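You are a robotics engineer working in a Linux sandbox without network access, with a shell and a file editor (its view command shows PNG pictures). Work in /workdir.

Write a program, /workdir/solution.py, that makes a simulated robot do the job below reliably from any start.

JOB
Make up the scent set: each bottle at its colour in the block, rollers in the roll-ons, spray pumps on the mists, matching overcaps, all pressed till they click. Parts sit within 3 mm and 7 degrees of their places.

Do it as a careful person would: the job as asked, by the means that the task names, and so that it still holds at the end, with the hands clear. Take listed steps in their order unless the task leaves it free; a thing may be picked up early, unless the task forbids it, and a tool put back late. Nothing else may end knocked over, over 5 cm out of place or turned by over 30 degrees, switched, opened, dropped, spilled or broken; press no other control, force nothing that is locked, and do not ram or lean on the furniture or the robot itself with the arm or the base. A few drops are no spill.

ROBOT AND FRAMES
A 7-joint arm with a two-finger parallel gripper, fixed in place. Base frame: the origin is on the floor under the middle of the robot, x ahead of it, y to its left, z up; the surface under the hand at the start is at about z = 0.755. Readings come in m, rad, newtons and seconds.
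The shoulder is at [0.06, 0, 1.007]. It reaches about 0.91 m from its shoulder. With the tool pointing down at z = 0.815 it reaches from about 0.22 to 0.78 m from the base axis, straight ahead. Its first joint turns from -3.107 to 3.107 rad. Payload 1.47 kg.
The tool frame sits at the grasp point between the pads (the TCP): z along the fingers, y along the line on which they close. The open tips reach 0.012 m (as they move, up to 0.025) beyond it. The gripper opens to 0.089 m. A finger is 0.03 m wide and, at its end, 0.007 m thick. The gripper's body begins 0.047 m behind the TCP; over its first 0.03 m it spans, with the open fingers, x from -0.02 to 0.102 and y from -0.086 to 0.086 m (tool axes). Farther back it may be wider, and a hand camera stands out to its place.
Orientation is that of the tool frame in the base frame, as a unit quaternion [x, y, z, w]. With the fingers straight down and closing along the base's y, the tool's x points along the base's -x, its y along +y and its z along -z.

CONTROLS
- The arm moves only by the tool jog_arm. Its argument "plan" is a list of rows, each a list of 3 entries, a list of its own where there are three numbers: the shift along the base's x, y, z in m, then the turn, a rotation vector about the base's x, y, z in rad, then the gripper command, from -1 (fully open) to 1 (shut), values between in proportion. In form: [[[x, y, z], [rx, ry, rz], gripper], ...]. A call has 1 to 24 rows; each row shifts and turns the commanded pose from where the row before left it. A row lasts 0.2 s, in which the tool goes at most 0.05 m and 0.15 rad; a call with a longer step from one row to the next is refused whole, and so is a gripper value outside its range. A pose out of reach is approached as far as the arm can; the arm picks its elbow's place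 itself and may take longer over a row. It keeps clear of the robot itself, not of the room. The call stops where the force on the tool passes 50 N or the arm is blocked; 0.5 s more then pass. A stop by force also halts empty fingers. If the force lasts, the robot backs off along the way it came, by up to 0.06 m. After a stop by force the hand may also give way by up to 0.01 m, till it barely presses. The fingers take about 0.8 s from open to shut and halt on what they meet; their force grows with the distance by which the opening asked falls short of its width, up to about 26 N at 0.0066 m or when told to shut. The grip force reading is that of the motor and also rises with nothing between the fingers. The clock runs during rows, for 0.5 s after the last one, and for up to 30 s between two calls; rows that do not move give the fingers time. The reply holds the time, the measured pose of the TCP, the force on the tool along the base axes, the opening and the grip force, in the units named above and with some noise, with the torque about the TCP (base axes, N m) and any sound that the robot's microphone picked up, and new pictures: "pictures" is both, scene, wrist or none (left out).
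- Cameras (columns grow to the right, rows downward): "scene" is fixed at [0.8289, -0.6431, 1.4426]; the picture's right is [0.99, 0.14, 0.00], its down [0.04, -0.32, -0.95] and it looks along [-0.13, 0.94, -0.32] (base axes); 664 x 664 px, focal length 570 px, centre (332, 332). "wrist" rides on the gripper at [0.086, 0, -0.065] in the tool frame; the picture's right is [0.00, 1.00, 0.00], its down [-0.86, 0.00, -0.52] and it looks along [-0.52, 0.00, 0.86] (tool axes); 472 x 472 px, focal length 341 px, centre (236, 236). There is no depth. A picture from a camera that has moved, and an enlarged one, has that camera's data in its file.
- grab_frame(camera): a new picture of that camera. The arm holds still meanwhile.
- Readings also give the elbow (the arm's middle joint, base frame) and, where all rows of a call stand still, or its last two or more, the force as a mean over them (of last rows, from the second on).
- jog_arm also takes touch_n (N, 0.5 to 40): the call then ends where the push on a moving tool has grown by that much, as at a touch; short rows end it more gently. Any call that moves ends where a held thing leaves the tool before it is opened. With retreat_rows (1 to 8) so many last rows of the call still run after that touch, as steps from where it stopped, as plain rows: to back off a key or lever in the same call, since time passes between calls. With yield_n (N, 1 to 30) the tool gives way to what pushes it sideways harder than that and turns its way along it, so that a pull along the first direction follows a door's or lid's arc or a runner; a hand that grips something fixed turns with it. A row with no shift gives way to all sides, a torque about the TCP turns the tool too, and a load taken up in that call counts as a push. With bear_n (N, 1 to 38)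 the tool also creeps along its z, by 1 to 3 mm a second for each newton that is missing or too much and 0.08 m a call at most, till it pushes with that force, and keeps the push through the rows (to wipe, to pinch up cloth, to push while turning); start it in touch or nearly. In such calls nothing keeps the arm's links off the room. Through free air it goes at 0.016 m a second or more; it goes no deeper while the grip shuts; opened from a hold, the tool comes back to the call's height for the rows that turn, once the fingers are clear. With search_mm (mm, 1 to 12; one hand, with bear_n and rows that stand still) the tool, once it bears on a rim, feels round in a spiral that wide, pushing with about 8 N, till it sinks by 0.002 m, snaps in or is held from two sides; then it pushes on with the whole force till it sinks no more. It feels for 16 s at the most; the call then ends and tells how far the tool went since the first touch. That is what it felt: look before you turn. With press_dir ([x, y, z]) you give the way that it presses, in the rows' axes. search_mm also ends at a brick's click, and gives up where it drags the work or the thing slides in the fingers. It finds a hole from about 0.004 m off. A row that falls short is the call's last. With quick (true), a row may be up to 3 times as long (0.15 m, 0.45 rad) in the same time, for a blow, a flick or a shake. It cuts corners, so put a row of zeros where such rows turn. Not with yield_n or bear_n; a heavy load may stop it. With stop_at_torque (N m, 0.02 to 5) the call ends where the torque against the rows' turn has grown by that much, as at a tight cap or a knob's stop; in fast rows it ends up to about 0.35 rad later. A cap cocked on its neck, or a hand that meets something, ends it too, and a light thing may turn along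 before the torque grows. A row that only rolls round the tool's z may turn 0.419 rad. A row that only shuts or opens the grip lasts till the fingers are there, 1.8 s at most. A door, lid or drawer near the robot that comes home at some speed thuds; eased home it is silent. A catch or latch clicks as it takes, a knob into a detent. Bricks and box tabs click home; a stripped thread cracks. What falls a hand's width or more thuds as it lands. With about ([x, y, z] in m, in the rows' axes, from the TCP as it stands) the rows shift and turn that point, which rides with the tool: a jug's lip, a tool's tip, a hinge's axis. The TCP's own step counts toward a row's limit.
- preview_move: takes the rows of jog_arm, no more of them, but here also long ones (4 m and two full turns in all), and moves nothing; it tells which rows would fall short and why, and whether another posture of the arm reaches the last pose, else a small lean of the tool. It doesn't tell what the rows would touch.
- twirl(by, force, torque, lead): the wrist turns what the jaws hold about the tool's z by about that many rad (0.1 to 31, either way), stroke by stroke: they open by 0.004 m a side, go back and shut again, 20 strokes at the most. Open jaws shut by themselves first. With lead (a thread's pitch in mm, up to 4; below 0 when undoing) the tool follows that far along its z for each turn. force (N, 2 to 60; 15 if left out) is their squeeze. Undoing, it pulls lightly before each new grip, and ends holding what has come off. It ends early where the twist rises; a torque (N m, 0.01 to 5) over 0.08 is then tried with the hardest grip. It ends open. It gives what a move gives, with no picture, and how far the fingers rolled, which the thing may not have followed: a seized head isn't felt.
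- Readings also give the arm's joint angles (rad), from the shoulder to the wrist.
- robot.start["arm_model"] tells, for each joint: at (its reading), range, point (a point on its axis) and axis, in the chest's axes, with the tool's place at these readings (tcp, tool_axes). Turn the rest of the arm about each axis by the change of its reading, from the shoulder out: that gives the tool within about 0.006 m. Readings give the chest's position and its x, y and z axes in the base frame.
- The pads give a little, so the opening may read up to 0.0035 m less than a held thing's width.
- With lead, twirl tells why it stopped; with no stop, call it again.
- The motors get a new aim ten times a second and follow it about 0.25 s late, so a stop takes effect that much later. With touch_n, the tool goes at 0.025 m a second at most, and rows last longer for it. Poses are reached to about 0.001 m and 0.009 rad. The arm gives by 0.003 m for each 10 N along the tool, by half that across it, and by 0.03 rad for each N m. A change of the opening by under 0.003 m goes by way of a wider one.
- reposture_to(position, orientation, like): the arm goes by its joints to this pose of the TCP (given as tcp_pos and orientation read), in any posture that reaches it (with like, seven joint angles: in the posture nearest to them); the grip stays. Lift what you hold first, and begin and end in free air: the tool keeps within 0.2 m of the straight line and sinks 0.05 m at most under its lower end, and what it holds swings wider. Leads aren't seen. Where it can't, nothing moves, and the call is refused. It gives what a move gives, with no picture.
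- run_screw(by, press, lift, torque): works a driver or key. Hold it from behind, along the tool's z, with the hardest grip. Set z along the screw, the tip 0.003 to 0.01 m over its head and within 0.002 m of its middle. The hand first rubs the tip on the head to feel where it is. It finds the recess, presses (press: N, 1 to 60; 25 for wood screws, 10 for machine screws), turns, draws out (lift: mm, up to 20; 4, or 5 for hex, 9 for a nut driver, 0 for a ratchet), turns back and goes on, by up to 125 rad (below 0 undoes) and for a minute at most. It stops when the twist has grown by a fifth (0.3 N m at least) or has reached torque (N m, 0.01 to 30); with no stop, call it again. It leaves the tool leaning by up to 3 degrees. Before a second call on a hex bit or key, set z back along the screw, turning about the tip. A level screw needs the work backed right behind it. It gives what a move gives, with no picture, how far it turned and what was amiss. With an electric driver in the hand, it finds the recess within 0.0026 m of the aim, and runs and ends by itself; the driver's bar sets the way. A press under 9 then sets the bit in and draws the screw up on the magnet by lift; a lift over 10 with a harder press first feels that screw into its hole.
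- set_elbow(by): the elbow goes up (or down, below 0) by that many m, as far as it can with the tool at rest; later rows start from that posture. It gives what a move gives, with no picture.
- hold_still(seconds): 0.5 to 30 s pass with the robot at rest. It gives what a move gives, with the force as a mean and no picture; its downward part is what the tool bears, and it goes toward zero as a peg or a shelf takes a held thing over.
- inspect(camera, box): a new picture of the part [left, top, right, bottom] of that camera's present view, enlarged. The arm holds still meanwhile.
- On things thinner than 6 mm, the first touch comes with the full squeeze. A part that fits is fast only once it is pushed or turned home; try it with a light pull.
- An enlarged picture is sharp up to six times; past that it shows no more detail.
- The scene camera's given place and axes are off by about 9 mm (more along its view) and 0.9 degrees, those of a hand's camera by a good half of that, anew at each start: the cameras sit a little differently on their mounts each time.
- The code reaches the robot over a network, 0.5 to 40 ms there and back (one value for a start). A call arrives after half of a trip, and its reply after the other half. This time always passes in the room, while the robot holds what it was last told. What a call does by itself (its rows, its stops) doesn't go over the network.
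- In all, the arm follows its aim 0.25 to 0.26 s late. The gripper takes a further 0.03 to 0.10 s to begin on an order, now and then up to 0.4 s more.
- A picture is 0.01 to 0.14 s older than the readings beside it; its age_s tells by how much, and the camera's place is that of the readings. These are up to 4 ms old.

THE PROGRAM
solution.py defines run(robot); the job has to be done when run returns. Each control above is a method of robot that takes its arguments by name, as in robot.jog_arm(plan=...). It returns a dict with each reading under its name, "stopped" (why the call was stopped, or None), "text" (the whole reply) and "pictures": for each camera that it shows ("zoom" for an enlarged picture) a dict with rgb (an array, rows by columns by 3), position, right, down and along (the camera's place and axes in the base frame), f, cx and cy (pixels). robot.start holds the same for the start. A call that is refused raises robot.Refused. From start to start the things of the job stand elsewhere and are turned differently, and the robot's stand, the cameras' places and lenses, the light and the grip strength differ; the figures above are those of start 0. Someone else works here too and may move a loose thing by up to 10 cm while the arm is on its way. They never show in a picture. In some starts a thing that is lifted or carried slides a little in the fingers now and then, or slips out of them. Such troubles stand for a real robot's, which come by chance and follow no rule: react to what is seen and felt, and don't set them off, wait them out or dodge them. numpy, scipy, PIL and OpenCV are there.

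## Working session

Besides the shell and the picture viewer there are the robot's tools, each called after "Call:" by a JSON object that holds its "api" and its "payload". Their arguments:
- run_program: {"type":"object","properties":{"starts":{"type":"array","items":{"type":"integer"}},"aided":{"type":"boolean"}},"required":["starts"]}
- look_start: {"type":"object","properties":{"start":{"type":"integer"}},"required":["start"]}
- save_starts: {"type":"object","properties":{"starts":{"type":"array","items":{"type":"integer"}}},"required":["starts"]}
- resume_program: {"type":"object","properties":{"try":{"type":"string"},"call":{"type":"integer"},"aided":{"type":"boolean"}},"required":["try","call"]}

Start 0 reads:
clock: 0.0
tcp_pos: [0.2444, 0.43, 1.0725]
orientation: [0.0, 1.0, 0.0, 0.0]
ft_force: [-1.0, -0.3, -0.3]
wrist_torque: [-0.03, -0.02, -0.04]
gripper_width: 0.0886
grasp_force: 0.0
joint angles: [1.155, -0.038, 0.009, 1.782, 0.0, 1.398, -1.977]
elbow: [0.0779, 0.0378, 1.2994]
chest position: [0.0, -0.0001, 1.0071]
chest axes: [[1.0, 0.0004, 0.0], [-0.0004, 1.0, 0.0], [0.0, 0.0, 1.0]]
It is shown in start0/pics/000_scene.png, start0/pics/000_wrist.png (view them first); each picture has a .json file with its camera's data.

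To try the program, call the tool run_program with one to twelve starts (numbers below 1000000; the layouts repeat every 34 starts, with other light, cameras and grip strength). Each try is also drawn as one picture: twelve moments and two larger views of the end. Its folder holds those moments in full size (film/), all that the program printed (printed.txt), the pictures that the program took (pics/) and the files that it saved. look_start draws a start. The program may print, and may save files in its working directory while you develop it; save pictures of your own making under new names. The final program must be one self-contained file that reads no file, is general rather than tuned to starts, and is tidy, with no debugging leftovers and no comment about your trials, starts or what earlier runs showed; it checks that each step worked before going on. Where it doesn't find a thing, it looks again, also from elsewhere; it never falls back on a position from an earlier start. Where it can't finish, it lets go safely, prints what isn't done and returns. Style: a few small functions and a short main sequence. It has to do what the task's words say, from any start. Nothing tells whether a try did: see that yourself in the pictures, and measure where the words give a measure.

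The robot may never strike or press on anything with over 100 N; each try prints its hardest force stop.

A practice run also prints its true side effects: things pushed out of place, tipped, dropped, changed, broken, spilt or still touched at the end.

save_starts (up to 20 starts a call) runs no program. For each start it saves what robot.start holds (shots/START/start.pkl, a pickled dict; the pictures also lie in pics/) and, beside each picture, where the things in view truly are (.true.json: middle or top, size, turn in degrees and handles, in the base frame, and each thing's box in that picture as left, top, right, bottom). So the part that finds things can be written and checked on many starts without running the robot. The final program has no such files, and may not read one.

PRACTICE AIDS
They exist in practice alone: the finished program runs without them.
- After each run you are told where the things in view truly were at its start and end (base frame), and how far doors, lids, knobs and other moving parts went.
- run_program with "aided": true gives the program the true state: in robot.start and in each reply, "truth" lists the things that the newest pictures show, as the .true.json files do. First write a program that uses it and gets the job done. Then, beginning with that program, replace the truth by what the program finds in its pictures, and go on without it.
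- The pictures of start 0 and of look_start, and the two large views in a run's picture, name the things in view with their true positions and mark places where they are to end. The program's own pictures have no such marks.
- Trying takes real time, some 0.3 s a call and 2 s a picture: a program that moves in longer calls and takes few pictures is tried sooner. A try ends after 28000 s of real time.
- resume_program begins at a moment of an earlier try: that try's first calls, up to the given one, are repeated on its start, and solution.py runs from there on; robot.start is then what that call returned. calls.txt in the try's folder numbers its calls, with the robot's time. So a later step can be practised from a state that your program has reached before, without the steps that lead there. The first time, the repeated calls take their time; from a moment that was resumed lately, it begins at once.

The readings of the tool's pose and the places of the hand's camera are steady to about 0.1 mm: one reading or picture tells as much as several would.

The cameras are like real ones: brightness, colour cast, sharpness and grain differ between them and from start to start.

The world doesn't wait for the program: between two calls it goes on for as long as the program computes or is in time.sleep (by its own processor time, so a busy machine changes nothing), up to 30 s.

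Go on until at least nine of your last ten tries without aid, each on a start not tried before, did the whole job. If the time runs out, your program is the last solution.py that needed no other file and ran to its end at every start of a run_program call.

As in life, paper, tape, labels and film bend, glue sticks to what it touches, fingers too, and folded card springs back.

```bash
cd /workdir; ls -laR . | head -50; cat start0/pics/*.json; nproc; free -g; python3 -c "import numpy, scipy, cv2, PIL; print(numpy.__version__, scipy.__version__, cv2.__version__, PIL.__version__)"; python3 --version
```

```text
.:
total 16
drwxr-xr-x  4 agent agent 4096 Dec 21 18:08 .
drwxr-xr-x 22 root  root  4096 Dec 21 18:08 ..
drwxr-xr-x  2 agent agent 4096 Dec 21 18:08 pics
drwxr-xr-x  3 agent agent 4096 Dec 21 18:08 start0

./pics:
total 8
drwxr-xr-x 2 agent agent 4096 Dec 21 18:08 .
drwxr-xr-x 4 agent agent 4096 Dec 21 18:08 ..

./start0:
total 12
drwxr-xr-x 3 agent agent 4096 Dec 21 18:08 .
drwxr-xr-x 4 agent agent 4096 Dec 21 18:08 ..
drwxr-xr-x 2 agent agent 4096 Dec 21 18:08 pics

./start0/pics:
total 852
drwxr-xr-x 2 agent agent   4096 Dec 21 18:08 .
drwxr-xr-x 3 agent agent   4096 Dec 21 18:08 ..
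-rw-r--r-- 1 agent agent    198 Jan  1  1970 000_scene.json
-rw-r--r-- 1 agent agent 559526 Jan  1  1970 000_scene.png
-rw-r--r-- 1 agent agent    193 Jan  1  1970 000_wrist.json
-rw-r--r-- 1 agent agent 292511 Jan  1  1970 000_wrist.png
{"position": [0.8289, -0.6431, 1.4426], "right": [0.9907, 0.1358, 0.0], "down": [0.0435, -0.3172, -0.9474], "along": [-0.1287, 0.9386, -0.3202], "f": 569.8, "cx": 332.0, "cy": 332.0, "age_s": 0.062}{"position": [0.1588, 0.4294, 1.1374], "right": [-0.0023, 1.0, 0.001], "down": [0.8565, 0.0015, 0.5161], "along": [0.5161, 0.002, -0.8565], "f": 340.9, "cx": 236.0, "cy": 236.0, "age_s": 0.023}2
               total        used        free      shared  buff/cache   available
Mem:               3           0           3           0           0           3
Swap:              0           0           0
2.3.5 1.16.1 4.12.0 12.3.0
Python 3.13.15
```

View /workdir/start0/pics/000_scene.png

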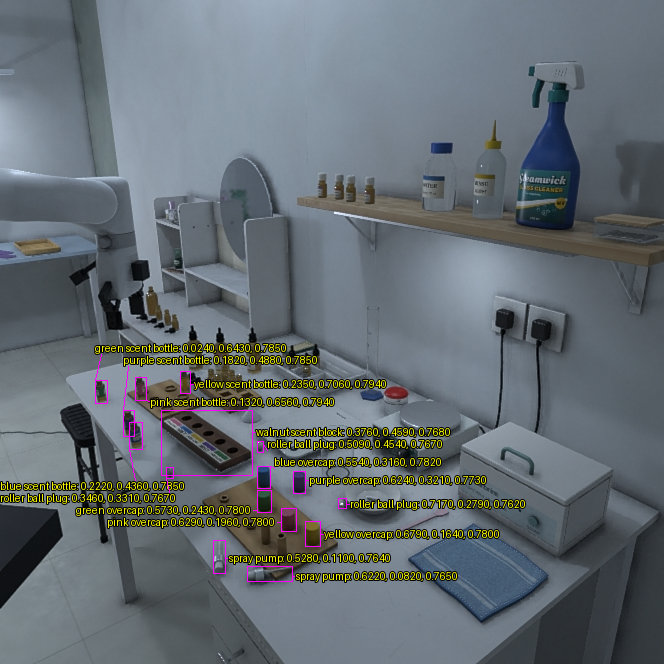

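View /workdir/start0/pics/000_wrist.png

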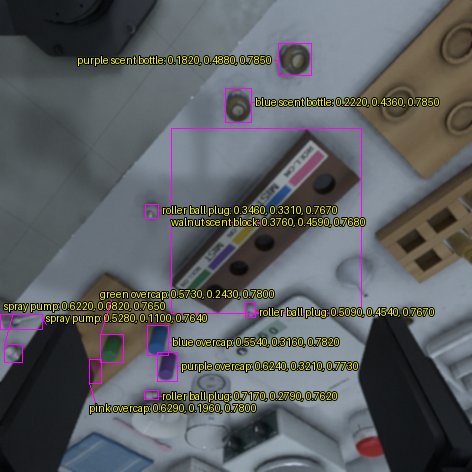

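Call:
{"api": "save_starts", "payload": {"starts": [0,1,2,3,4,5,6,7,8,9,10,11,12,13,14,15,16,17,18,19]}}

```text
shots/0: start.pkl, pics/000_scene.true.json, pics/000_wrist.true.json
shots/1: start.pkl, pics/000_scene.true.json, pics/000_wrist.true.json
shots/2: start.pkl, pics/000_scene.true.json, pics/000_wrist.true.json
shots/3: start.pkl, pics/000_scene.true.json, pics/000_wrist.true.json
shots/4: start.pkl, pics/000_scene.true.json, pics/000_wrist.true.json
shots/5: start.pkl, pics/000_scene.true.json, pics/000_wrist.true.json
shots/6: start.pkl, pics/000_scene.true.json, pics/000_wrist.true.json
shots/7: start.pkl, pics/000_scene.true.json, pics/000_wrist.true.json
shots/8: start.pkl, pics/000_scene.true.json, pics/000_wrist.true.json
shots/9: start.pkl, pics/000_scene.true.json, pics/000_wrist.true.json
shots/10: start.pkl, pics/000_scene.true.json, pics/000_wrist.true.json
shots/11: start.pkl, pics/000_scene.true.json, pics/000_wrist.true.json
shots/12: start.pkl, pics/000_scene.true.json, pics/000_wrist.true.json
shots/13: start.pkl, pics/000_scene.true.json, pics/000_wrist.true.json
shots/14: start.pkl, pics/000_scene.true.json, pics/000_wrist.true.json
shots/15: start.pkl, pics/000_scene.true.json, pics/000_wrist.true.json
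shots/16: start.pkl, pics/000_scene.true.json, pics/000_wrist.true.json
shots/17: start.pkl, pics/000_scene.true.json, pics/000_wrist.true.json
shots/18: start.pkl, pics/000_scene.true.json, pics/000_wrist.true.json
shots/19: start.pkl, pics/000_scene.true.json, pics/000_wrist.true.json
```

Call:
{"api": "look_start", "payload": {"start": 1}}

```text
clock: 0.0
tcp_pos: [0.2128, 0.4596, 1.0811]
orientation: [0.0, 1.0, 0.0, 0.0]
ft_force: [0.8, 0.2, 0.3]
wrist_torque: [0.02, 0.0, 0.02]
gripper_width: 0.0887
grasp_force: 0.1
joint angles: [1.232, 0.019, 0.017, 1.691, 0.0, 1.431, -1.892]
elbow: [0.0766, 0.0554, 1.2985]
chest position: [0.0, -0.0, 1.0069]
chest axes: [[1.0, 0.0, 0.0], [0.0, 1.0, 0.0], [0.0, 0.0, 1.0]]
pictures: runs/002_start1/pics/000_scene.png, runs/002_start1/pics/000_wrist.png
```

```bash
cd /workdir; ls -R shots/0; cat shots/0/pics/000_scene.true.json; echo; cat shots/0/pics/000_wrist.true.json; python3 -c "
import pickle
s=pickle.load(open('shots/0/start.pkl','rb'))
for k,v in s.items():
    if k!='pictures': print(k, v)
    else:
        for c,p in v.items(): print(c,{a:(b if a!='rgb' else b.shape) for a,b in p.items()})
"
```

```text
shots/0:
pics
start.pkl

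shots/0/pics:
000_scene.json
000_scene.png
000_scene.true.json
000_wrist.json
000_wrist.png
000_wrist.true.json
{"time_s": 0.0, "things": [{"name": "walnut scent block", "centre": [0.376, 0.459, 0.768], "size": [0.26, 0.08, 0.027], "yaw": -39.0, "tilt": 0, "foot_top_z": [0.755, 0.782], "box": [161, 410, 252, 475]}, {"name": "pink scent bottle", "centre": [0.132, 0.656, 0.794], "size": [0.024, 0.024, 0.06], "yaw": 108.0, "tilt": 0, "foot_top_z": [0.764, 0.824], "box": [135, 377, 146, 400]}, {"name": "blue scent bottle", "centre": [0.222, 0.436, 0.785], "size": [0.024, 0.024, 0.06], "yaw": 60.0, "tilt": 0, "foot_top_z": [0.755, 0.815], "box": [129, 422, 142, 449]}, {"name": "yellow scent bottle", "centre": [0.235, 0.706, 0.794], "size": [0.024, 0.024, 0.06], "yaw": 112.0, "tilt": 0, "foot_top_z": [0.764, 0.824], "box": [180, 371, 190, 393]}, {"name": "purple scent bottle", "centre": [0.182, 0.488, 0.785], "size": [0.024, 0.024, 0.06], "yaw": 106.0, "tilt": 0, "foot_top_z": [0.755, 0.815], "box": [123, 410, 134, 436]}, {"name": "green scent bottle", "centre": [0.024, 0.643, 0.785], "size": [0.024, 0.024, 0.06], "yaw": -49.0, "tilt": 0, "foot_top_z": [0.755, 0.815], "box": [95, 380, 107, 403]}, {"name": "roller ball plug", "centre": [0.346, 0.331, 0.767], "size": [0.014, 0.014, 0.023], "yaw": -105.0, "tilt": 0, "foot_top_z": [0.755, 0.778], "box": [166, 467, 173, 478]}, {"name": "spray pump", "centre": [0.528, 0.11, 0.764], "size": [0.019, 0.019, 0.072], "yaw": 17.0, "tilt": 90, "foot_top_z": [0.755, 0.774], "box": [213, 540, 225, 573]}, {"name": "roller ball plug", "centre": [0.717, 0.279, 0.762], "size": [0.014, 0.014, 0.023], "yaw": 3.0, "tilt": 90, "foot_top_z": [0.754, 0.771], "box": [338, 498, 346, 508]}, {"name": "spray pump", "centre": [0.622, 0.082, 0.765], "size":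 [0.019, 0.019, 0.072], "yaw": -69.0, "tilt": 93, "foot_top_z": [0.754, 0.777], "box": [247, 566, 292, 581]}, {"name": "roller ball plug", "centre": [0.509, 0.454, 0.767], "size": [0.014, 0.014, 0.023], "yaw": -120.0, "tilt": 0, "foot_top_z": [0.755, 0.778], "box": [257, 441, 263, 452]}, {"name": "pink overcap", "centre": [0.629, 0.196, 0.78], "size": [0.025, 0.025, 0.033], "yaw": 63.0, "tilt": 0, "foot_top_z": [0.764, 0.797], "box": [281, 508, 296, 531]}, {"name": "blue overcap", "centre": [0.554, 0.316, 0.782], "size": [0.025, 0.025, 0.037], "yaw": -130.0, "tilt": 0, "foot_top_z": [0.764, 0.801], "box": [257, 466, 270, 488]}, {"name": "yellow overcap", "centre": [0.679, 0.164, 0.78], "size": [0.025, 0.025, 0.033], "yaw": -44.0, "tilt": 0, "foot_top_z": [0.764, 0.797], "box": [305, 521, 320, 546]}, {"name": "purple overcap", "centre": [0.624, 0.321, 0.773], "size": [0.025, 0.025, 0.037], "yaw": 73.0, "tilt": 0, "foot_top_z": [0.755, 0.792], "box": [293, 471, 305, 493]}, {"name": "green overcap", "centre": [0.573, 0.243, 0.78], "size": [0.025, 0.025, 0.033], "yaw": -49.0, "tilt": 0, "foot_top_z": [0.764, 0.797], "box": [257, 490, 271, 512]}]}
{"time_s": 0.0, "things": [{"name": "walnut scent block", "centre": [0.376, 0.459, 0.768], "size": [0.26, 0.08, 0.027], "yaw": -39.0, "tilt": 0, "foot_top_z": [0.755, 0.782], "box": [171, 128, 361, 313]}, {"name": "pink scent bottle", "centre": [0.132, 0.656, 0.794], "size": [0.024, 0.024, 0.06], "yaw": 108.0, "tilt": 0, "foot_top_z": [0.764, 0.824]}, {"name": "blue scent bottle", "centre": [0.222, 0.436, 0.785], "size": [0.024, 0.024, 0.06], "yaw": 60.0, "tilt": 0, "foot_top_z": [0.755, 0.815], "box": [225, 88, 251, 122]}, {"name": "yellow scent bottle", "centre": [0.235, 0.706, 0.794], "size": [0.024, 0.024, 0.06], "yaw": 112.0, "tilt":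 0, "foot_top_z": [0.764, 0.824]}, {"name": "purple scent bottle", "centre": [0.182, 0.488, 0.785], "size": [0.024, 0.024, 0.06], "yaw": 106.0, "tilt": 0, "foot_top_z": [0.755, 0.815], "box": [278, 43, 311, 75]}, {"name": "green scent bottle", "centre": [0.024, 0.643, 0.785], "size": [0.024, 0.024, 0.06], "yaw": -49.0, "tilt": 0, "foot_top_z": [0.755, 0.815]}, {"name": "roller ball plug", "centre": [0.346, 0.331, 0.767], "size": [0.014, 0.014, 0.023], "yaw": -105.0, "tilt": 0, "foot_top_z": [0.755, 0.778], "box": [145, 204, 158, 218]}, {"name": "spray pump", "centre": [0.528, 0.11, 0.764], "size": [0.019, 0.019, 0.072], "yaw": 17.0, "tilt": 90, "foot_top_z": [0.755, 0.774], "box": [0, 314, 42, 329]}, {"name": "roller ball plug", "centre": [0.717, 0.279, 0.762], "size": [0.014, 0.014, 0.023], "yaw": 3.0, "tilt": 90, "foot_top_z": [0.754, 0.771], "box": [144, 390, 158, 399]}, {"name": "spray pump", "centre": [0.622, 0.082, 0.765], "size": [0.019, 0.019, 0.072], "yaw": -69.0, "tilt": 93, "foot_top_z": [0.754, 0.777], "box": [4, 344, 22, 362]}, {"name": "roller ball plug", "centre": [0.509, 0.454, 0.767], "size": [0.014, 0.014, 0.023], "yaw": -120.0, "tilt": 0, "foot_top_z": [0.755, 0.778], "box": [245, 302, 255, 317]}, {"name": "pink overcap", "centre": [0.629, 0.196, 0.78], "size": [0.025, 0.025, 0.033], "yaw": 63.0, "tilt": 0, "foot_top_z": [0.764, 0.797], "box": [89, 359, 101, 383]}, {"name": "blue overcap", "centre": [0.554, 0.316, 0.782], "size": [0.025, 0.025, 0.037], "yaw": -130.0, "tilt": 0, "foot_top_z": [0.764, 0.801], "box": [147, 325, 168, 355]}, {"name": "yellow overcap", "centre": [0.679, 0.164, 0.78], "size": [0.025, 0.025, 0.033], "yaw": -44.0, "tilt": 0, "foot_top_z": [0.764, 0.797]}, {"name": "purple overcap", "centre": [0.624, 0.321, 0.773], "size": [0.025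, 0.025, 0.037], "yaw": 73.0, "tilt": 0, "foot_top_z": [0.755, 0.792], "box": [157, 352, 177, 381]}, {"name": "green overcap", "centre": [0.573, 0.243, 0.78], "size": [0.025, 0.025, 0.033], "yaw": -49.0, "tilt": 0, "foot_top_z": [0.764, 0.797], "box": [100, 334, 123, 362]}]}stopped None
text clock: 0.0
tcp_pos: [0.2444, 0.43, 1.0725]
orientation: [0.0, 1.0, 0.0, 0.0]
ft_force: [-1.0, -0.3, -0.3]
wrist_torque: [-0.03, -0.02, -0.04]
gripper_width: 0.0886
grasp_force: 0.0
joint angles: [1.155, -0.038, 0.009, 1.782, 0.0, 1.398, -1.977]
elbow: [0.0779, 0.0378, 1.2994]
chest position: [0.0, -0.0001, 1.0071]
chest axes: [[1.0, 0.0004, 0.0], [-0.0004, 1.0, 0.0], [0.0, 0.0, 1.0]]
clock 0.0
tcp_pos [0.2444, 0.43, 1.0725]
orientation [0.0, 1.0, 0.0, 0.0]
ft_force [-1.0, -0.3, -0.3]
wrist_torque [-0.03, -0.02, -0.04]
gripper_width 0.0886
grasp_force 0.0
joint angles [1.155, -0.038, 0.009, 1.782, 0.0, 1.398, -1.977]
elbow [0.0779, 0.0378, 1.2994]
chest position [0.0, -0.0001, 1.0071]
chest axes [[1.0, 0.0004, 0.0], [-0.0004, 1.0, 0.0], [0.0, 0.0, 1.0]]
scene {'position': array([ 0.8289, -0.6431,  1.4426]), 'right': array([0.9907, 0.1358, 0.    ]), 'down': array([ 0.0435, -0.3172, -0.9474]), 'along': array([-0.1287,  0.9386, -0.3202]), 'f': 569.8, 'cx': 332.0, 'cy': 332.0, 'age_s': 0.062, 'rgb': (664, 664, 3)}
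wrist {'position': array([0.1588, 0.4294, 1.1374]), 'right': array([-0.0023,  1.    ,  0.001 ]), 'down': array([0.8565, 0.0015, 0.5161]), 'along': array([ 0.5161,  0.002 , -0.8565]), 'f': 340.9, 'cx': 236.0, 'cy': 236.0, 'age_s': 0.023, 'rgb': (472, 472, 3)}
arm_model {'at': [1.15593, -0.03857, 0.00908, 1.78181, 0.00035, 1.39836, -1.97693], 'range': [[-3.05433, 3.05433], [-2.02458, 2.05949], [-3.05433, 3.05433], [-0.05236, 3.15905], [-3.05433, 3.05433], [-1.65806, 3.10669], [-3.05433, 3.05433]], 'point': [[0.06, 0.0, 0.0], [0.06, 0.0, 0.0], [0.0555, -0.0103, 0.2928], [0.0762, 0.0379, 0.2948], [0.2146, 0.3601, 0.3124], [0.2146, 0.3601, 0.3124], [0.2446, 0.4299, 0.2154]], 'axis': [[0.0, 0.0, 1.0], [-0.9152, 0.4031, 0.0], [-0.0155, -0.0352, 0.9993], [-0.9188, 0.3947, -0.0003], [0.3889, 0.9051, -0.1717], [-0.9188, 0.3948, -0.0001], [0.0, 0.0, -1.0]], 'slides': [False, False, False, False, False, False, False], 'tcp': [0.2446, 0.4299, 0.0656], 'tool_axes': [[-1.0, -0.0003, 0.0], [-0.0003, 1.0, 0.0], [0.0, 0.0, -1.0]]}
```

View /workdir/runs/002_start1/pics/000_scene.png

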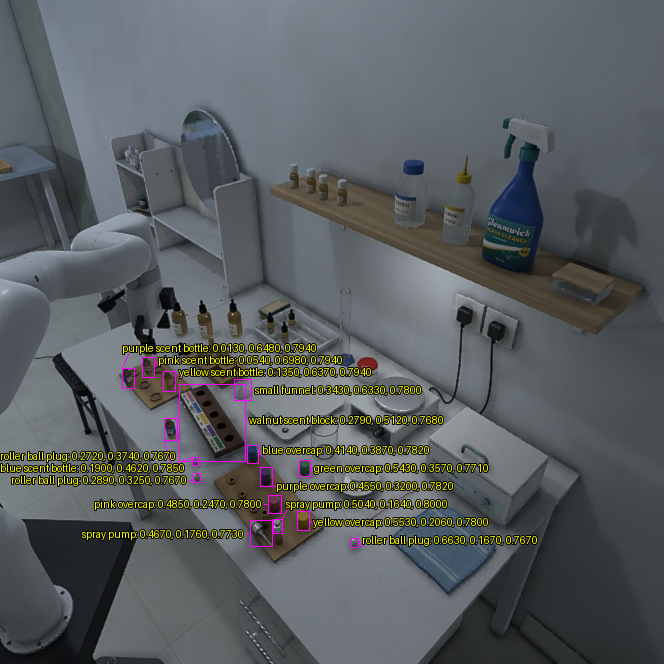

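View /workdir/runs/002_start1/pics/000_wrist.png

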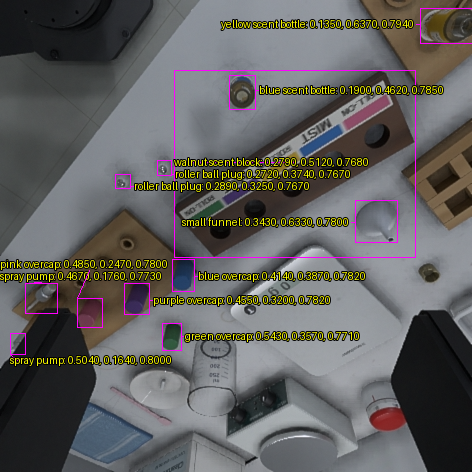

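Call:
{"api": "save_starts", "payload": {"starts": [20,21,22,23,24,25,26,27,28,29,30,31,32,33]}}

```text
shots/20: start.pkl, pics/000_scene.true.json, pics/000_wrist.true.json
shots/21: start.pkl, pics/000_scene.true.json, pics/000_wrist.true.json
shots/22: start.pkl, pics/000_scene.true.json, pics/000_wrist.true.json
shots/23: start.pkl, pics/000_scene.true.json, pics/000_wrist.true.json
shots/24: start.pkl, pics/000_scene.true.json, pics/000_wrist.true.json
shots/25: start.pkl, pics/000_scene.true.json, pics/000_wrist.true.json
shots/26: start.pkl, pics/000_scene.true.json, pics/000_wrist.true.json
shots/27: start.pkl, pics/000_scene.true.json, pics/000_wrist.true.json
shots/28: start.pkl, pics/000_scene.true.json, pics/000_wrist.true.json
shots/29: start.pkl, pics/000_scene.true.json, pics/000_wrist.true.json
shots/30: start.pkl, pics/000_scene.true.json, pics/000_wrist.true.json
shots/31: start.pkl, pics/000_scene.true.json, pics/000_wrist.true.json
shots/32: start.pkl, pics/000_scene.true.json, pics/000_wrist.true.json
shots/33: start.pkl, pics/000_scene.true.json, pics/000_wrist.true.json
```

```bash
cd /workdir; cat > tab.py <<'E'
import json,sys,pickle,numpy as np
for s in map(int,sys.argv[1:]):
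    t=json.load(open(f'shots/{s}/pics/000_scene.true.json'))['things']
    st=pickle.load(open(f'shots/{s}/start.pkl','rb'))
    print('---',s,st['tcp_pos'],st['chest position'],st['pictures']['scene']['position'],st['pictures']['scene']['f'],st['pictures']['wrist']['f'])
    for o in t:
        c=o['centre']
        print(f"{o['name'][:18]:18s} {c[0]:.3f} {c[1]:.3f} r={np.hypot(c[0],c[1]):.2f} z={o['foot_top_z']} yaw {o['yaw']:.0f} tilt {o['tilt']} sz {o['size']}")
E
python3 tab.py 1 2 3 4 5 6 7 8
```

```text
--- 1 [0.2128, 0.4596, 1.0811] [0.0, -0.0, 1.0069] [ 0.6319 -0.4686  1.7641] 524.8 340.9
walnut scent block 0.279 0.512 r=0.58 z=[0.755, 0.782] yaw -55 tilt 0 sz [0.26, 0.08, 0.027]
pink scent bottle  0.054 0.698 r=0.70 z=[0.764, 0.824] yaw -165 tilt 0 sz [0.024, 0.024, 0.06]
blue scent bottle  0.190 0.462 r=0.50 z=[0.755, 0.815] yaw -12 tilt 0 sz [0.024, 0.024, 0.06]
yellow scent bottl 0.135 0.637 r=0.65 z=[0.764, 0.824] yaw 80 tilt 0 sz [0.024, 0.024, 0.06]
purple scent bottl 0.013 0.648 r=0.65 z=[0.764, 0.824] yaw -110 tilt 0 sz [0.024, 0.024, 0.06]
roller ball plug   0.663 0.167 r=0.68 z=[0.755, 0.778] yaw -42 tilt 0 sz [0.014, 0.014, 0.023]
spray pump         0.467 0.176 r=0.50 z=[0.764, 0.783] yaw -138 tilt 90 sz [0.019, 0.019, 0.072]
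roller ball plug   0.289 0.325 r=0.43 z=[0.755, 0.778] yaw 123 tilt 0 sz [0.014, 0.014, 0.023]
spray pump         0.504 0.164 r=0.53 z=[0.764, 0.836] yaw -49 tilt 0 sz [0.019, 0.019, 0.072]
roller ball plug   0.272 0.374 r=0.46 z=[0.755, 0.778] yaw 161 tilt 0 sz [0.014, 0.014, 0.023]
pink overcap       0.485 0.247 r=0.54 z=[0.764, 0.797] yaw 3 tilt 0 sz [0.025, 0.025, 0.033]
blue overcap       0.414 0.387 r=0.57 z=[0.764, 0.801] yaw 129 tilt 0 sz [0.025, 0.025, 0.037]
yellow overcap     0.553 0.206 r=0.59 z=[0.764, 0.797] yaw -49 tilt 0 sz [0.025, 0.025, 0.033]
purple overcap     0.455 0.320 r=0.56 z=[0.764, 0.801] yaw -49 tilt 0 sz [0.025, 0.025, 0.037]
green overcap      0.543 0.357 r=0.65 z=[0.755, 0.788] yaw 169 tilt 0 sz [0.025, 0.025, 0.033]
small funnel       0.343 0.633 r=0.72 z=[0.755, 0.806] yaw -45 tilt 180 sz [0.05, 0.048, 0.051]
--- 2 [0.3957, 0.2011, 1.0725] [0.0001, -0.0003, 1.0071] [1.3476 0.0756 1.8532] 619.2 340.9
walnut scent block 0.378 0.444 r=0.58 z=[0.755, 0.782] yaw -13 tilt 0 sz [0.26, 0.08, 0.027]
pink scent bottle  0.240 0.676 r=0.72 z=[0.764, 0.824] yaw 114 tilt 0 sz [0.024, 0.024, 0.06]
blue scent bottle  0.196 0.509 r=0.55 z=[0.755, 0.815] yaw 67 tilt 0 sz [0.024, 0.024, 0.06]
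yellow scent bottl 0.289 0.623 r=0.69 z=[0.764, 0.824] yaw -20 tilt 0 sz [0.024, 0.024, 0.06]
purple scent bottl 0.092 0.599 r=0.61 z=[0.755, 0.815] yaw -150 tilt 0 sz [0.024, 0.024, 0.06]
green scent bottle 0.130 0.770 r=0.78 z=[0.755, 0.815] yaw -113 tilt 0 sz [0.024, 0.024, 0.06]
roller ball plug   0.624 0.357 r=0.72 z=[0.755, 0.778] yaw 77 tilt 0 sz [0.014, 0.014, 0.023]
spray pump         0.579 0.156 r=0.60 z=[0.764, 0.783] yaw -162 tilt 90 sz [0.019, 0.019, 0.072]
roller ball plug   0.570 0.085 r=0.58 z=[0.755, 0.778] yaw 150 tilt 0 sz [0.014, 0.014, 0.023]
spray pump         0.626 0.113 r=0.64 z=[0.764, 0.783] yaw 120 tilt 90 sz [0.019, 0.019, 0.072]
roller ball plug   0.459 0.202 r=0.50 z=[0.755, 0.778] yaw -154 tilt 0 sz [0.014, 0.014, 0.023]
pink overcap       0.645 0.221 r=0.68 z=[0.764, 0.797] yaw -45 tilt 0 sz [0.025, 0.025, 0.033]
blue overcap       0.478 0.350 r=0.59 z=[0.753, 0.782] yaw 50 tilt 90 sz [0.025, 0.025, 0.037]
yellow overcap     0.694 0.172 r=0.71 z=[0.764, 0.797] yaw -22 tilt 0 sz [0.025, 0.025, 0.033]
purple overcap     0.572 0.381 r=0.69 z=[0.755, 0.792] yaw -132 tilt 0 sz [0.025, 0.025, 0.037]
green overcap      0.640 0.292 r=0.70 z=[0.755, 0.788] yaw -22 tilt 0 sz [0.025, 0.025, 0.033]
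--- 3 [0.259, 0.3142, 1.0727] [-0.0001, 0.0, 1.0069] [0.6749 0.4478 2.2928] 619.4 340.9
walnut scent block 0.282 0.403 r=0.49 z=[0.755, 0.782] yaw -40 tilt 0 sz [0.26, 0.08, 0.027]
pink scent bottle  0.078 0.724 r=0.73 z=[0.755, 0.815] yaw 24 tilt 0 sz [0.024, 0.024, 0.06]
blue scent bottle  0.111 0.475 r=0.49 z=[0.764, 0.824] yaw -172 tilt 0 sz [0.024, 0.024, 0.06]
yellow scent bottl 0.153 0.652 r=0.67 z=[0.755, 0.815] yaw 138 tilt 0 sz [0.024, 0.024, 0.06]
purple scent bottl 0.044 0.497 r=0.50 z=[0.764, 0.824] yaw 75 tilt 0 sz [0.024, 0.024, 0.06]
green scent bottle 0.039 0.589 r=0.59 z=[0.764, 0.824] yaw -50 tilt 0 sz [0.024, 0.024, 0.06]
roller ball plug   0.331 0.195 r=0.38 z=[0.755, 0.778] yaw -144 tilt 0 sz [0.014, 0.014, 0.023]
spray pump         0.437 0.127 r=0.46 z=[0.754, 0.775] yaw 3 tilt 91 sz [0.019, 0.019, 0.072]
roller ball plug   0.604 0.048 r=0.61 z=[0.755, 0.778] yaw 176 tilt 0 sz [0.014, 0.014, 0.023]
spray pump         0.471 0.057 r=0.47 z=[0.755, 0.774] yaw 56 tilt 90 sz [0.019, 0.019, 0.072]
roller ball plug   0.462 0.198 r=0.50 z=[0.764, 0.787] yaw -91 tilt 0 sz [0.014, 0.014, 0.023]
pink overcap       0.560 0.281 r=0.63 z=[0.755, 0.788] yaw -27 tilt 0 sz [0.025, 0.025, 0.033]
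blue overcap       0.466 0.346 r=0.58 z=[0.753, 0.782] yaw 136 tilt 90 sz [0.025, 0.025, 0.037]
yellow overcap     0.574 0.150 r=0.59 z=[0.764, 0.797] yaw -45 tilt 0 sz [0.025, 0.025, 0.033]
purple overcap     0.509 0.332 r=0.61 z=[0.755, 0.792] yaw 67 tilt 0 sz [0.025, 0.025, 0.037]
green overcap      0.484 0.265 r=0.55 z=[0.764, 0.797] yaw -138 tilt 0 sz [0.025, 0.025, 0.033]
--- 4 [0.135, 0.3536, 1.02] [-0.0001, 0.0001, 1.0069] [ 0.6194 -0.681   1.5135] 530.8 340.9
walnut scent block 0.435 0.391 r=0.58 z=[0.755, 0.782] yaw -22 tilt 0 sz [0.26, 0.08, 0.027]
pink scent bottle  0.278 0.629 r=0.69 z=[0.764, 0.824] yaw -112 tilt 0 sz [0.024, 0.024, 0.06]
blue scent bottle  0.220 0.448 r=0.50 z=[0.755, 0.815] yaw -142 tilt 0 sz [0.024, 0.024, 0.06]
yellow scent bottl 0.325 0.536 r=0.63 z=[0.764, 0.824] yaw -85 tilt 0 sz [0.024, 0.024, 0.06]
purple scent bottl 0.155 0.518 r=0.54 z=[0.755, 0.815] yaw -63 tilt 0 sz [0.024, 0.024, 0.06]
green scent bottle 0.120 0.671 r=0.68 z=[0.755, 0.815] yaw -134 tilt 0 sz [0.024, 0.024, 0.06]
roller ball plug   0.752 0.248 r=0.79 z=[0.752, 0.772] yaw -74 tilt 90 sz [0.014, 0.014, 0.023]
spray pump         0.607 0.135 r=0.62 z=[0.764, 0.783] yaw 143 tilt 90 sz [0.019, 0.019, 0.072]
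roller ball plug   0.628 0.030 r=0.63 z=[0.755, 0.778] yaw -90 tilt 0 sz [0.014, 0.014, 0.023]
spray pump         0.723 0.060 r=0.73 z=[0.764, 0.783] yaw 133 tilt 90 sz [0.019, 0.019, 0.072]
roller ball plug   0.861 0.019 r=0.86 z=[0.755, 0.778] yaw 21 tilt 0 sz [0.014, 0.014, 0.023]
pink overcap       0.708 0.111 r=0.72 z=[0.764, 0.797] yaw -87 tilt 0 sz [0.025, 0.025, 0.033]
blue overcap       0.614 0.319 r=0.69 z=[0.753, 0.782] yaw 177 tilt 90 sz [0.025, 0.025, 0.037]
yellow overcap     0.788 0.123 r=0.80 z=[0.764, 0.797] yaw 16 tilt 0 sz [0.025, 0.025, 0.033]
purple overcap     0.683 0.285 r=0.74 z=[0.755, 0.792] yaw 165 tilt 0 sz [0.025, 0.025, 0.037]
green overcap      0.636 0.217 r=0.67 z=[0.764, 0.797] yaw 31 tilt 0 sz [0.025, 0.025, 0.033]
--- 5 [0.4466, 0.1984, 1.095] [0.0001, 0.0, 1.0069] [0.9204 0.6151 2.236 ] 641.1 340.9
walnut scent block 0.425 0.511 r=0.66 z=[0.755, 0.782] yaw -41 tilt 0 sz [0.26, 0.08, 0.027]
pink scent bottle  0.285 0.787 r=0.84 z=[0.754, 0.779] yaw 149 tilt 91 sz [0.024, 0.024, 0.06]
blue scent bottle  0.255 0.537 r=0.59 z=[0.755, 0.815] yaw -134 tilt 0 sz [0.024, 0.024, 0.06]
yellow scent bottl 0.278 0.672 r=0.73 z=[0.764, 0.824] yaw -44 tilt 0 sz [0.024, 0.024, 0.06]
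purple scent bottl 0.167 0.628 r=0.65 z=[0.751, 0.782] yaw -43 tilt 91 sz [0.024, 0.024, 0.06]
green scent bottle 0.198 0.588 r=0.62 z=[0.755, 0.815] yaw 121 tilt 0 sz [0.024, 0.024, 0.06]
roller ball plug   0.380 0.425 r=0.57 z=[0.755, 0.778] yaw -25 tilt 0 sz [0.014, 0.014, 0.023]
spray pump         0.620 0.252 r=0.67 z=[0.763, 0.784] yaw 48 tilt 90 sz [0.019, 0.019, 0.072]
roller ball plug   0.703 0.110 r=0.71 z=[0.755, 0.778] yaw 76 tilt 0 sz [0.014, 0.014, 0.023]
spray pump         0.649 0.160 r=0.67 z=[0.75, 0.808] yaw -29 tilt 122 sz [0.019, 0.019, 0.072]
roller ball plug   0.460 0.283 r=0.54 z=[0.755, 0.778] yaw 42 tilt 0 sz [0.014, 0.014, 0.023]
pink overcap       0.685 0.254 r=0.73 z=[0.764, 0.797] yaw -45 tilt 0 sz [0.025, 0.025, 0.033]
blue overcap       0.570 0.387 r=0.69 z=[0.764, 0.801] yaw -13 tilt 0 sz [0.025, 0.025, 0.037]
yellow overcap     0.695 0.208 r=0.73 z=[0.764, 0.797] yaw -61 tilt 0 sz [0.025, 0.025, 0.033]
purple overcap     0.646 0.409 r=0.76 z=[0.755, 0.792] yaw -61 tilt 0 sz [0.025, 0.025, 0.037]
green overcap      0.691 0.352 r=0.78 z=[0.755, 0.788] yaw -172 tilt 0 sz [0.025, 0.025, 0.033]
--- 6 [0.4568, 0.0743, 1.0438] [0.0, 0.0001, 1.0069] [1.2349 0.1111 2.054 ] 617.5 340.9
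walnut scent block 0.423 0.448 r=0.62 z=[0.755, 0.782] yaw -40 tilt 0 sz [0.26, 0.08, 0.027]
pink scent bottle  0.261 0.747 r=0.79 z=[0.754, 0.779] yaw -45 tilt 91 sz [0.024, 0.024, 0.06]
blue scent bottle  0.270 0.444 r=0.52 z=[0.755, 0.815] yaw 170 tilt 0 sz [0.024, 0.024, 0.06]
yellow scent bottl 0.284 0.619 r=0.68 z=[0.764, 0.824] yaw -45 tilt 0 sz [0.024, 0.024, 0.06]
purple scent bottl 0.122 0.586 r=0.60 z=[0.75, 0.784] yaw 133 tilt 91 sz [0.024, 0.024, 0.06]
green scent bottle 0.111 0.687 r=0.70 z=[0.75, 0.784] yaw -136 tilt 91 sz [0.024, 0.024, 0.06]
roller ball plug   0.537 0.224 r=0.58 z=[0.755, 0.778] yaw -18 tilt 0 sz [0.014, 0.014, 0.023]
spray pump         0.605 0.140 r=0.62 z=[0.755, 0.774] yaw -43 tilt 90 sz [0.019, 0.019, 0.072]
roller ball plug   0.496 0.511 r=0.71 z=[0.755, 0.778] yaw -143 tilt 0 sz [0.014, 0.014, 0.023]
spray pump         0.638 0.106 r=0.65 z=[0.753, 0.775] yaw -5 tilt 90 sz [0.019, 0.019, 0.072]
roller ball plug   0.445 0.288 r=0.53 z=[0.755, 0.778] yaw 176 tilt 0 sz [0.014, 0.014, 0.023]
pink overcap       0.716 0.221 r=0.75 z=[0.764, 0.797] yaw -45 tilt 0 sz [0.025, 0.025, 0.033]
blue overcap       0.674 0.359 r=0.76 z=[0.755, 0.792] yaw -167 tilt 0 sz [0.025, 0.025, 0.037]
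yellow overcap     0.826 0.172 r=0.84 z=[0.75, 0.785] yaw -94 tilt 90 sz [0.025, 0.025, 0.033]
purple overcap     0.645 0.292 r=0.71 z=[0.764, 0.801] yaw -45 tilt 0 sz [0.025, 0.025, 0.037]
green overcap      0.749 0.265 r=0.79 z=[0.755, 0.788] yaw 141 tilt 0 sz [0.025, 0.025, 0.033]
--- 7 [0.403, -0.028, 1.0377] [0.0001, 0.0, 1.007] [ 0.9105 -0.5262  2.2743] 735.8 340.9
walnut scent block 0.402 0.382 r=0.55 z=[0.755, 0.782] yaw -39 tilt 0 sz [0.26, 0.08, 0.027]
pink scent bottle  0.219 0.620 r=0.66 z=[0.764, 0.824] yaw -48 tilt 0 sz [0.024, 0.024, 0.06]
blue scent bottle  0.308 0.341 r=0.46 z=[0.755, 0.815] yaw -58 tilt 0 sz [0.024, 0.024, 0.06]
yellow scent bottl 0.228 0.573 r=0.62 z=[0.764, 0.824] yaw 55 tilt 0 sz [0.024, 0.024, 0.06]
purple scent bottl 0.097 0.549 r=0.56 z=[0.755, 0.815] yaw -174 tilt 0 sz [0.024, 0.024, 0.06]
green scent bottle 0.133 0.518 r=0.53 z=[0.755, 0.815] yaw 43 tilt 0 sz [0.024, 0.024, 0.06]
roller ball plug   0.367 0.302 r=0.48 z=[0.755, 0.778] yaw 79 tilt 0 sz [0.014, 0.014, 0.023]
spray pump         0.581 0.075 r=0.59 z=[0.754, 0.777] yaw -66 tilt 93 sz [0.019, 0.019, 0.072]
roller ball plug   0.485 0.148 r=0.51 z=[0.755, 0.778] yaw 163 tilt 0 sz [0.014, 0.014, 0.023]
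spray pump         0.606 0.060 r=0.61 z=[0.748, 0.791] yaw -22 tilt 104 sz [0.019, 0.019, 0.072]
roller ball plug   0.577 0.000 r=0.58 z=[0.755, 0.778] yaw -45 tilt 0 sz [0.014, 0.014, 0.023]
pink overcap       0.690 0.186 r=0.71 z=[0.755, 0.788] yaw 64 tilt 0 sz [0.025, 0.025, 0.033]
blue overcap       0.621 0.283 r=0.68 z=[0.755, 0.792] yaw -68 tilt 0 sz [0.025, 0.025, 0.037]
yellow overcap     0.680 0.115 r=0.69 z=[0.764, 0.797] yaw -45 tilt 0 sz [0.025, 0.025, 0.033]
purple overcap     0.574 0.221 r=0.62 z=[0.764, 0.801] yaw -45 tilt 0 sz [0.025, 0.025, 0.037]
green overcap      0.609 0.186 r=0.64 z=[0.764, 0.797] yaw -45 tilt 0 sz [0.025, 0.025, 0.033]
--- 8 [0.3879, -0.0065, 1.0811] [-0.0002, 0.0001, 1.007] [ 1.3334 -0.127   1.7868] 533.2 340.9
walnut scent block 0.394 0.374 r=0.54 z=[0.755, 0.782] yaw -47 tilt 0 sz [0.26, 0.08, 0.027]
pink scent bottle  0.162 0.682 r=0.70 z=[0.764, 0.824] yaw 31 tilt 0 sz [0.024, 0.024, 0.06]
blue scent bottle  0.262 0.378 r=0.46 z=[0.755, 0.815] yaw -143 tilt 0 sz [0.024, 0.024, 0.06]
yellow scent bottl 0.196 0.594 r=0.63 z=[0.764, 0.824] yaw -94 tilt 0 sz [0.024, 0.024, 0.06]
purple scent bottl 0.070 0.566 r=0.57 z=[0.755, 0.815] yaw -130 tilt 0 sz [0.024, 0.024, 0.06]
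green scent bottle 0.025 0.637 r=0.64 z=[0.755, 0.815] yaw -80 tilt 0 sz [0.024, 0.024, 0.06]
roller ball plug   0.388 0.499 r=0.63 z=[0.755, 0.778] yaw -146 tilt 0 sz [0.014, 0.014, 0.023]
spray pump         0.600 0.105 r=0.61 z=[0.764, 0.836] yaw -45 tilt 0 sz [0.019, 0.019, 0.072]
roller ball plug   0.646 -0.011 r=0.65 z=[0.755, 0.778] yaw -134 tilt 0 sz [0.014, 0.014, 0.023]
spray pump         0.624 0.030 r=0.62 z=[0.752, 0.778] yaw -71 tilt 93 sz [0.019, 0.019, 0.072]
roller ball plug   0.500 0.365 r=0.62 z=[0.755, 0.778] yaw -126 tilt 0 sz [0.014, 0.014, 0.023]
pink overcap       0.679 0.195 r=0.71 z=[0.753, 0.782] yaw 126 tilt 90 sz [0.025, 0.025, 0.033]
blue overcap       0.571 0.312 r=0.65 z=[0.755, 0.792] yaw 138 tilt 0 sz [0.025, 0.025, 0.037]
yellow overcap     0.711 0.107 r=0.72 z=[0.764, 0.797] yaw 10 tilt 0 sz [0.025, 0.025, 0.033]
purple overcap     0.629 0.284 r=0.69 z=[0.755, 0.792] yaw 3 tilt 0 sz [0.025, 0.025, 0.037]
green overcap      0.597 0.162 r=0.62 z=[0.764, 0.797] yaw 97 tilt 0 sz [0.025, 0.025, 0.033]
```

```bash
cd /workdir; cat > tab2.py <<'E'
import json,sys,pickle,numpy as np
for s in range(34):
    t=json.load(open(f'shots/{s}/pics/000_scene.true.json'))['things']
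    t2=json.load(open(f'shots/{s}/pics/000_wrist.true.json'))['things']
    st=pickle.load(open(f'shots/{s}/start.pkl','rb'))
    out=[]
    for o in t:
        c=o['centre']; n=o['name'].split()
        k={'block':'BLK','bottle':'B'+n[0][:2],'plug':'R','pump':'P','overcap':'C'+n[0][:2]}.get(n[-1],o['name'])
        r=np.hypot(c[0],c[1])
        if k=='BLK': out.append(f"BLK({c[0]:.2f},{c[1]:.2f},{o['yaw']:.0f},z{o['foot_top_z'][0]})")
        elif o['tilt']!=0 or r>0.76 or k=='P' or k==o['name']: out.append(f"{k}[t{o['tilt']} r{r:.2f} z{c[2]:.3f}]")
    print(s,len(t),' '.join(out))
E
python3 tab2.py
```

```text
0 16 BLK(0.38,0.46,-39,z0.755) P[t90 r0.54 z0.764] R[t90 r0.77 z0.762] P[t93 r0.63 z0.765]
1 16 BLK(0.28,0.51,-55,z0.755) P[t90 r0.50 z0.773] P[t0 r0.53 z0.800] small funnel[t180 r0.72 z0.780]
2 16 BLK(0.38,0.44,-13,z0.755) Bgr[t0 r0.78 z0.785] P[t90 r0.60 z0.773] P[t90 r0.64 z0.773] Cbl[t90 r0.59 z0.767]
3 16 BLK(0.28,0.40,-40,z0.755) P[t91 r0.46 z0.765] P[t90 r0.47 z0.764] Cbl[t90 r0.58 z0.767]
4 16 BLK(0.43,0.39,-22,z0.755) R[t90 r0.79 z0.762] P[t90 r0.62 z0.773] P[t90 r0.73 z0.773] R[t0 r0.86 z0.767] Cbl[t90 r0.69 z0.767] Cye[t0 r0.80 z0.780]
5 16 BLK(0.42,0.51,-41,z0.755) Bpi[t91 r0.84 z0.767] Bpu[t91 r0.65 z0.767] P[t90 r0.67 z0.773] P[t122 r0.67 z0.779] Cpu[t0 r0.76 z0.773] Cgr[t0 r0.78 z0.771]
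6 16 BLK(0.42,0.45,-40,z0.755) Bpi[t91 r0.79 z0.767] Bpu[t91 r0.60 z0.767] Bgr[t91 r0.70 z0.767] P[t90 r0.62 z0.764] P[t90 r0.65 z0.764] Cbl[t0 r0.76 z0.773] Cye[t90 r0.84 z0.767] Cgr[t0 r0.79 z0.771]
7 16 BLK(0.40,0.38,-39,z0.755) P[t93 r0.59 z0.766] P[t104 r0.61 z0.770]
8 16 BLK(0.39,0.37,-47,z0.755) P[t0 r0.61 z0.800] P[t93 r0.62 z0.765] Cpi[t90 r0.71 z0.767]
9 16 BLK(0.44,0.40,-46,z0.755) P[t0 r0.68 z0.800] P[t90 r0.62 z0.764] R[t0 r0.79 z0.767] Cbl[t90 r0.65 z0.767] Cye[t0 r0.77 z0.780]
10 16 BLK(0.33,0.42,-24,z0.755) P[t90 r0.52 z0.764] P[t90 r0.58 z0.773] Cpu[t89 r0.63 z0.767]
11 16 BLK(0.45,0.37,-52,z0.755) P[t90 r0.58 z0.764] P[t90 r0.66 z0.764] Cye[t0 r0.79 z0.771]
12 16 BLK(0.40,0.40,-45,z0.755) Bye[t71 r0.67 z0.775] Bpu[t91 r0.56 z0.767] P[t90 r0.53 z0.773] P[t90 r0.59 z0.764]
13 16 BLK(0.41,0.47,-33,z0.755) Bpi[t91 r0.81 z0.767] R[t0 r0.81 z0.767] P[t90 r0.65 z0.773] P[t90 r0.61 z0.764] Cpi[t89 r0.77 z0.767] Cpu[t0 r0.76 z0.773]
14 16 BLK(0.37,0.43,99,z0.755) P[t90 r0.55 z0.764] P[t90 r0.62 z0.764] Cpu[t90 r0.70 z0.767]
15 16 BLK(0.37,0.36,-37,z0.755) Bbl[t91 r0.44 z0.767] P[t0 r0.54 z0.800] P[t90 r0.57 z0.773] Cbl[t89 r0.56 z0.767]
16 16 BLK(0.39,0.35,-55,z0.755) Bpi[t91 r0.65 z0.767] Bbl[t91 r0.41 z0.767] Bye[t59 r0.62 z0.780] P[t90 r0.62 z0.773] P[t90 r0.59 z0.764]
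17 16 BLK(0.41,0.40,157,z0.755) R[t0 r0.77 z0.767] P[t90 r0.57 z0.764] P[t90 r0.61 z0.764] R[t0 r0.80 z0.767]
18 16 BLK(0.29,0.45,-46,z0.755) Bpi[t69 r0.74 z0.776] Bgr[t0 r0.78 z0.785] P[t90 r0.51 z0.773] P[t90 r0.52 z0.764] Cgr[t90 r0.64 z0.767]
19 16 BLK(0.37,0.39,103,z0.755) Bye[t71 r0.66 z0.775] P[t0 r0.61 z0.800] P[t90 r0.62 z0.773]
20 16 BLK(0.30,0.51,-48,z0.755) P[t90 r0.45 z0.764] P[t90 r0.51 z0.764]
21 16 BLK(0.47,0.42,-46,z0.755) Bpi[t91 r0.76 z0.767] P[t90 r0.65 z0.764] R[t0 r0.81 z0.767] P[t90 r0.73 z0.773] Cpi[t89 r0.80 z0.767]
22 16 BLK(0.39,0.39,-40,z0.755) P[t90 r0.63 z0.773] P[t92 r0.59 z0.765]
23 16 BLK(0.40,0.48,-40,z0.755) P[t90 r0.56 z0.764] R[t90 r0.56 z0.762] P[t90 r0.60 z0.764]
24 16 BLK(0.41,0.47,-69,z0.755) Bpi[t0 r0.77 z0.794] P[t90 r0.63 z0.773] P[t90 r0.68 z0.773] Cpi[t0 r0.77 z0.771] Cye[t0 r0.78 z0.780]
25 16 BLK(0.36,0.41,-32,z0.755) P[t90 r0.56 z0.773] P[t97 r0.61 z0.767] Cye[t90 r0.71 z0.767]
26 16 BLK(0.32,0.48,-36,z0.755) Bpi[t0 r0.78 z0.785] Bbl[t91 r0.51 z0.767] Bye[t68 r0.70 z0.776] Bgr[t0 r0.81 z0.785] P[t90 r0.56 z0.773] P[t90 r0.51 z0.764] Cpi[t90 r0.66 z0.767]
27 16 BLK(0.29,0.48,-36,z0.755) Bpi[t0 r0.77 z0.794] Bbl[t66 r0.59 z0.777] P[t90 r0.47 z0.764] P[t77 r0.51 z0.764]
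28 16 BLK(0.34,0.49,-47,z0.755) P[t91 r0.52 z0.765] P[t90 r0.59 z0.773] Cpi[t90 r0.65 z0.767]
29 16 BLK(0.41,0.50,-50,z0.755) Bpi[t0 r0.78 z0.785] Bgr[t0 r0.82 z0.785] P[t90 r0.62 z0.764] P[t0 r0.68 z0.800] Cpi[t89 r0.77 z0.767]
30 16 BLK(0.37,0.39,-33,z0.755) P[t90 r0.55 z0.764] P[t0 r0.64 z0.800]
31 16 BLK(0.46,0.46,-48,z0.755) P[t90 r0.63 z0.764] R[t0 r0.84 z0.767] P[t90 r0.70 z0.764] Cbl[t89 r0.75 z0.767] Cye[t0 r0.77 z0.780] Cgr[t0 r0.81 z0.771]
32 16 BLK(0.33,0.42,146,z0.755) P[t90 r0.51 z0.764] P[t90 r0.55 z0.764]
33 16 BLK(0.40,0.40,-44,z0.755) P[t90 r0.61 z0.773] P[t90 r0.65 z0.773] Cpi[t90 r0.70 z0.767]
```

```bash
cd /workdir; python3 -c "
from PIL import Image
for k,(a,b) in enumerate([(2,8),(8,14)]):
    im=Image.new('RGB',(664*3,664*2))
    for i,s in enumerate(range(a,b)):
        im.paste(Image.open(f'shots/{s}/pics/000_scene.png'),((i%3)*664,(i//3)*664))
    im.save(f'/tmp/m{k}.png')
im=Image.new('RGB',(472*4,472*3))
for i,s in enumerate(range(2,14)):
    im.paste(Image.open(f'shots/{s}/pics/000_wrist.png'),((i%4)*472,(i//4)*472))
im.save('/tmp/w.png')
"
```

```text
(no output)
```

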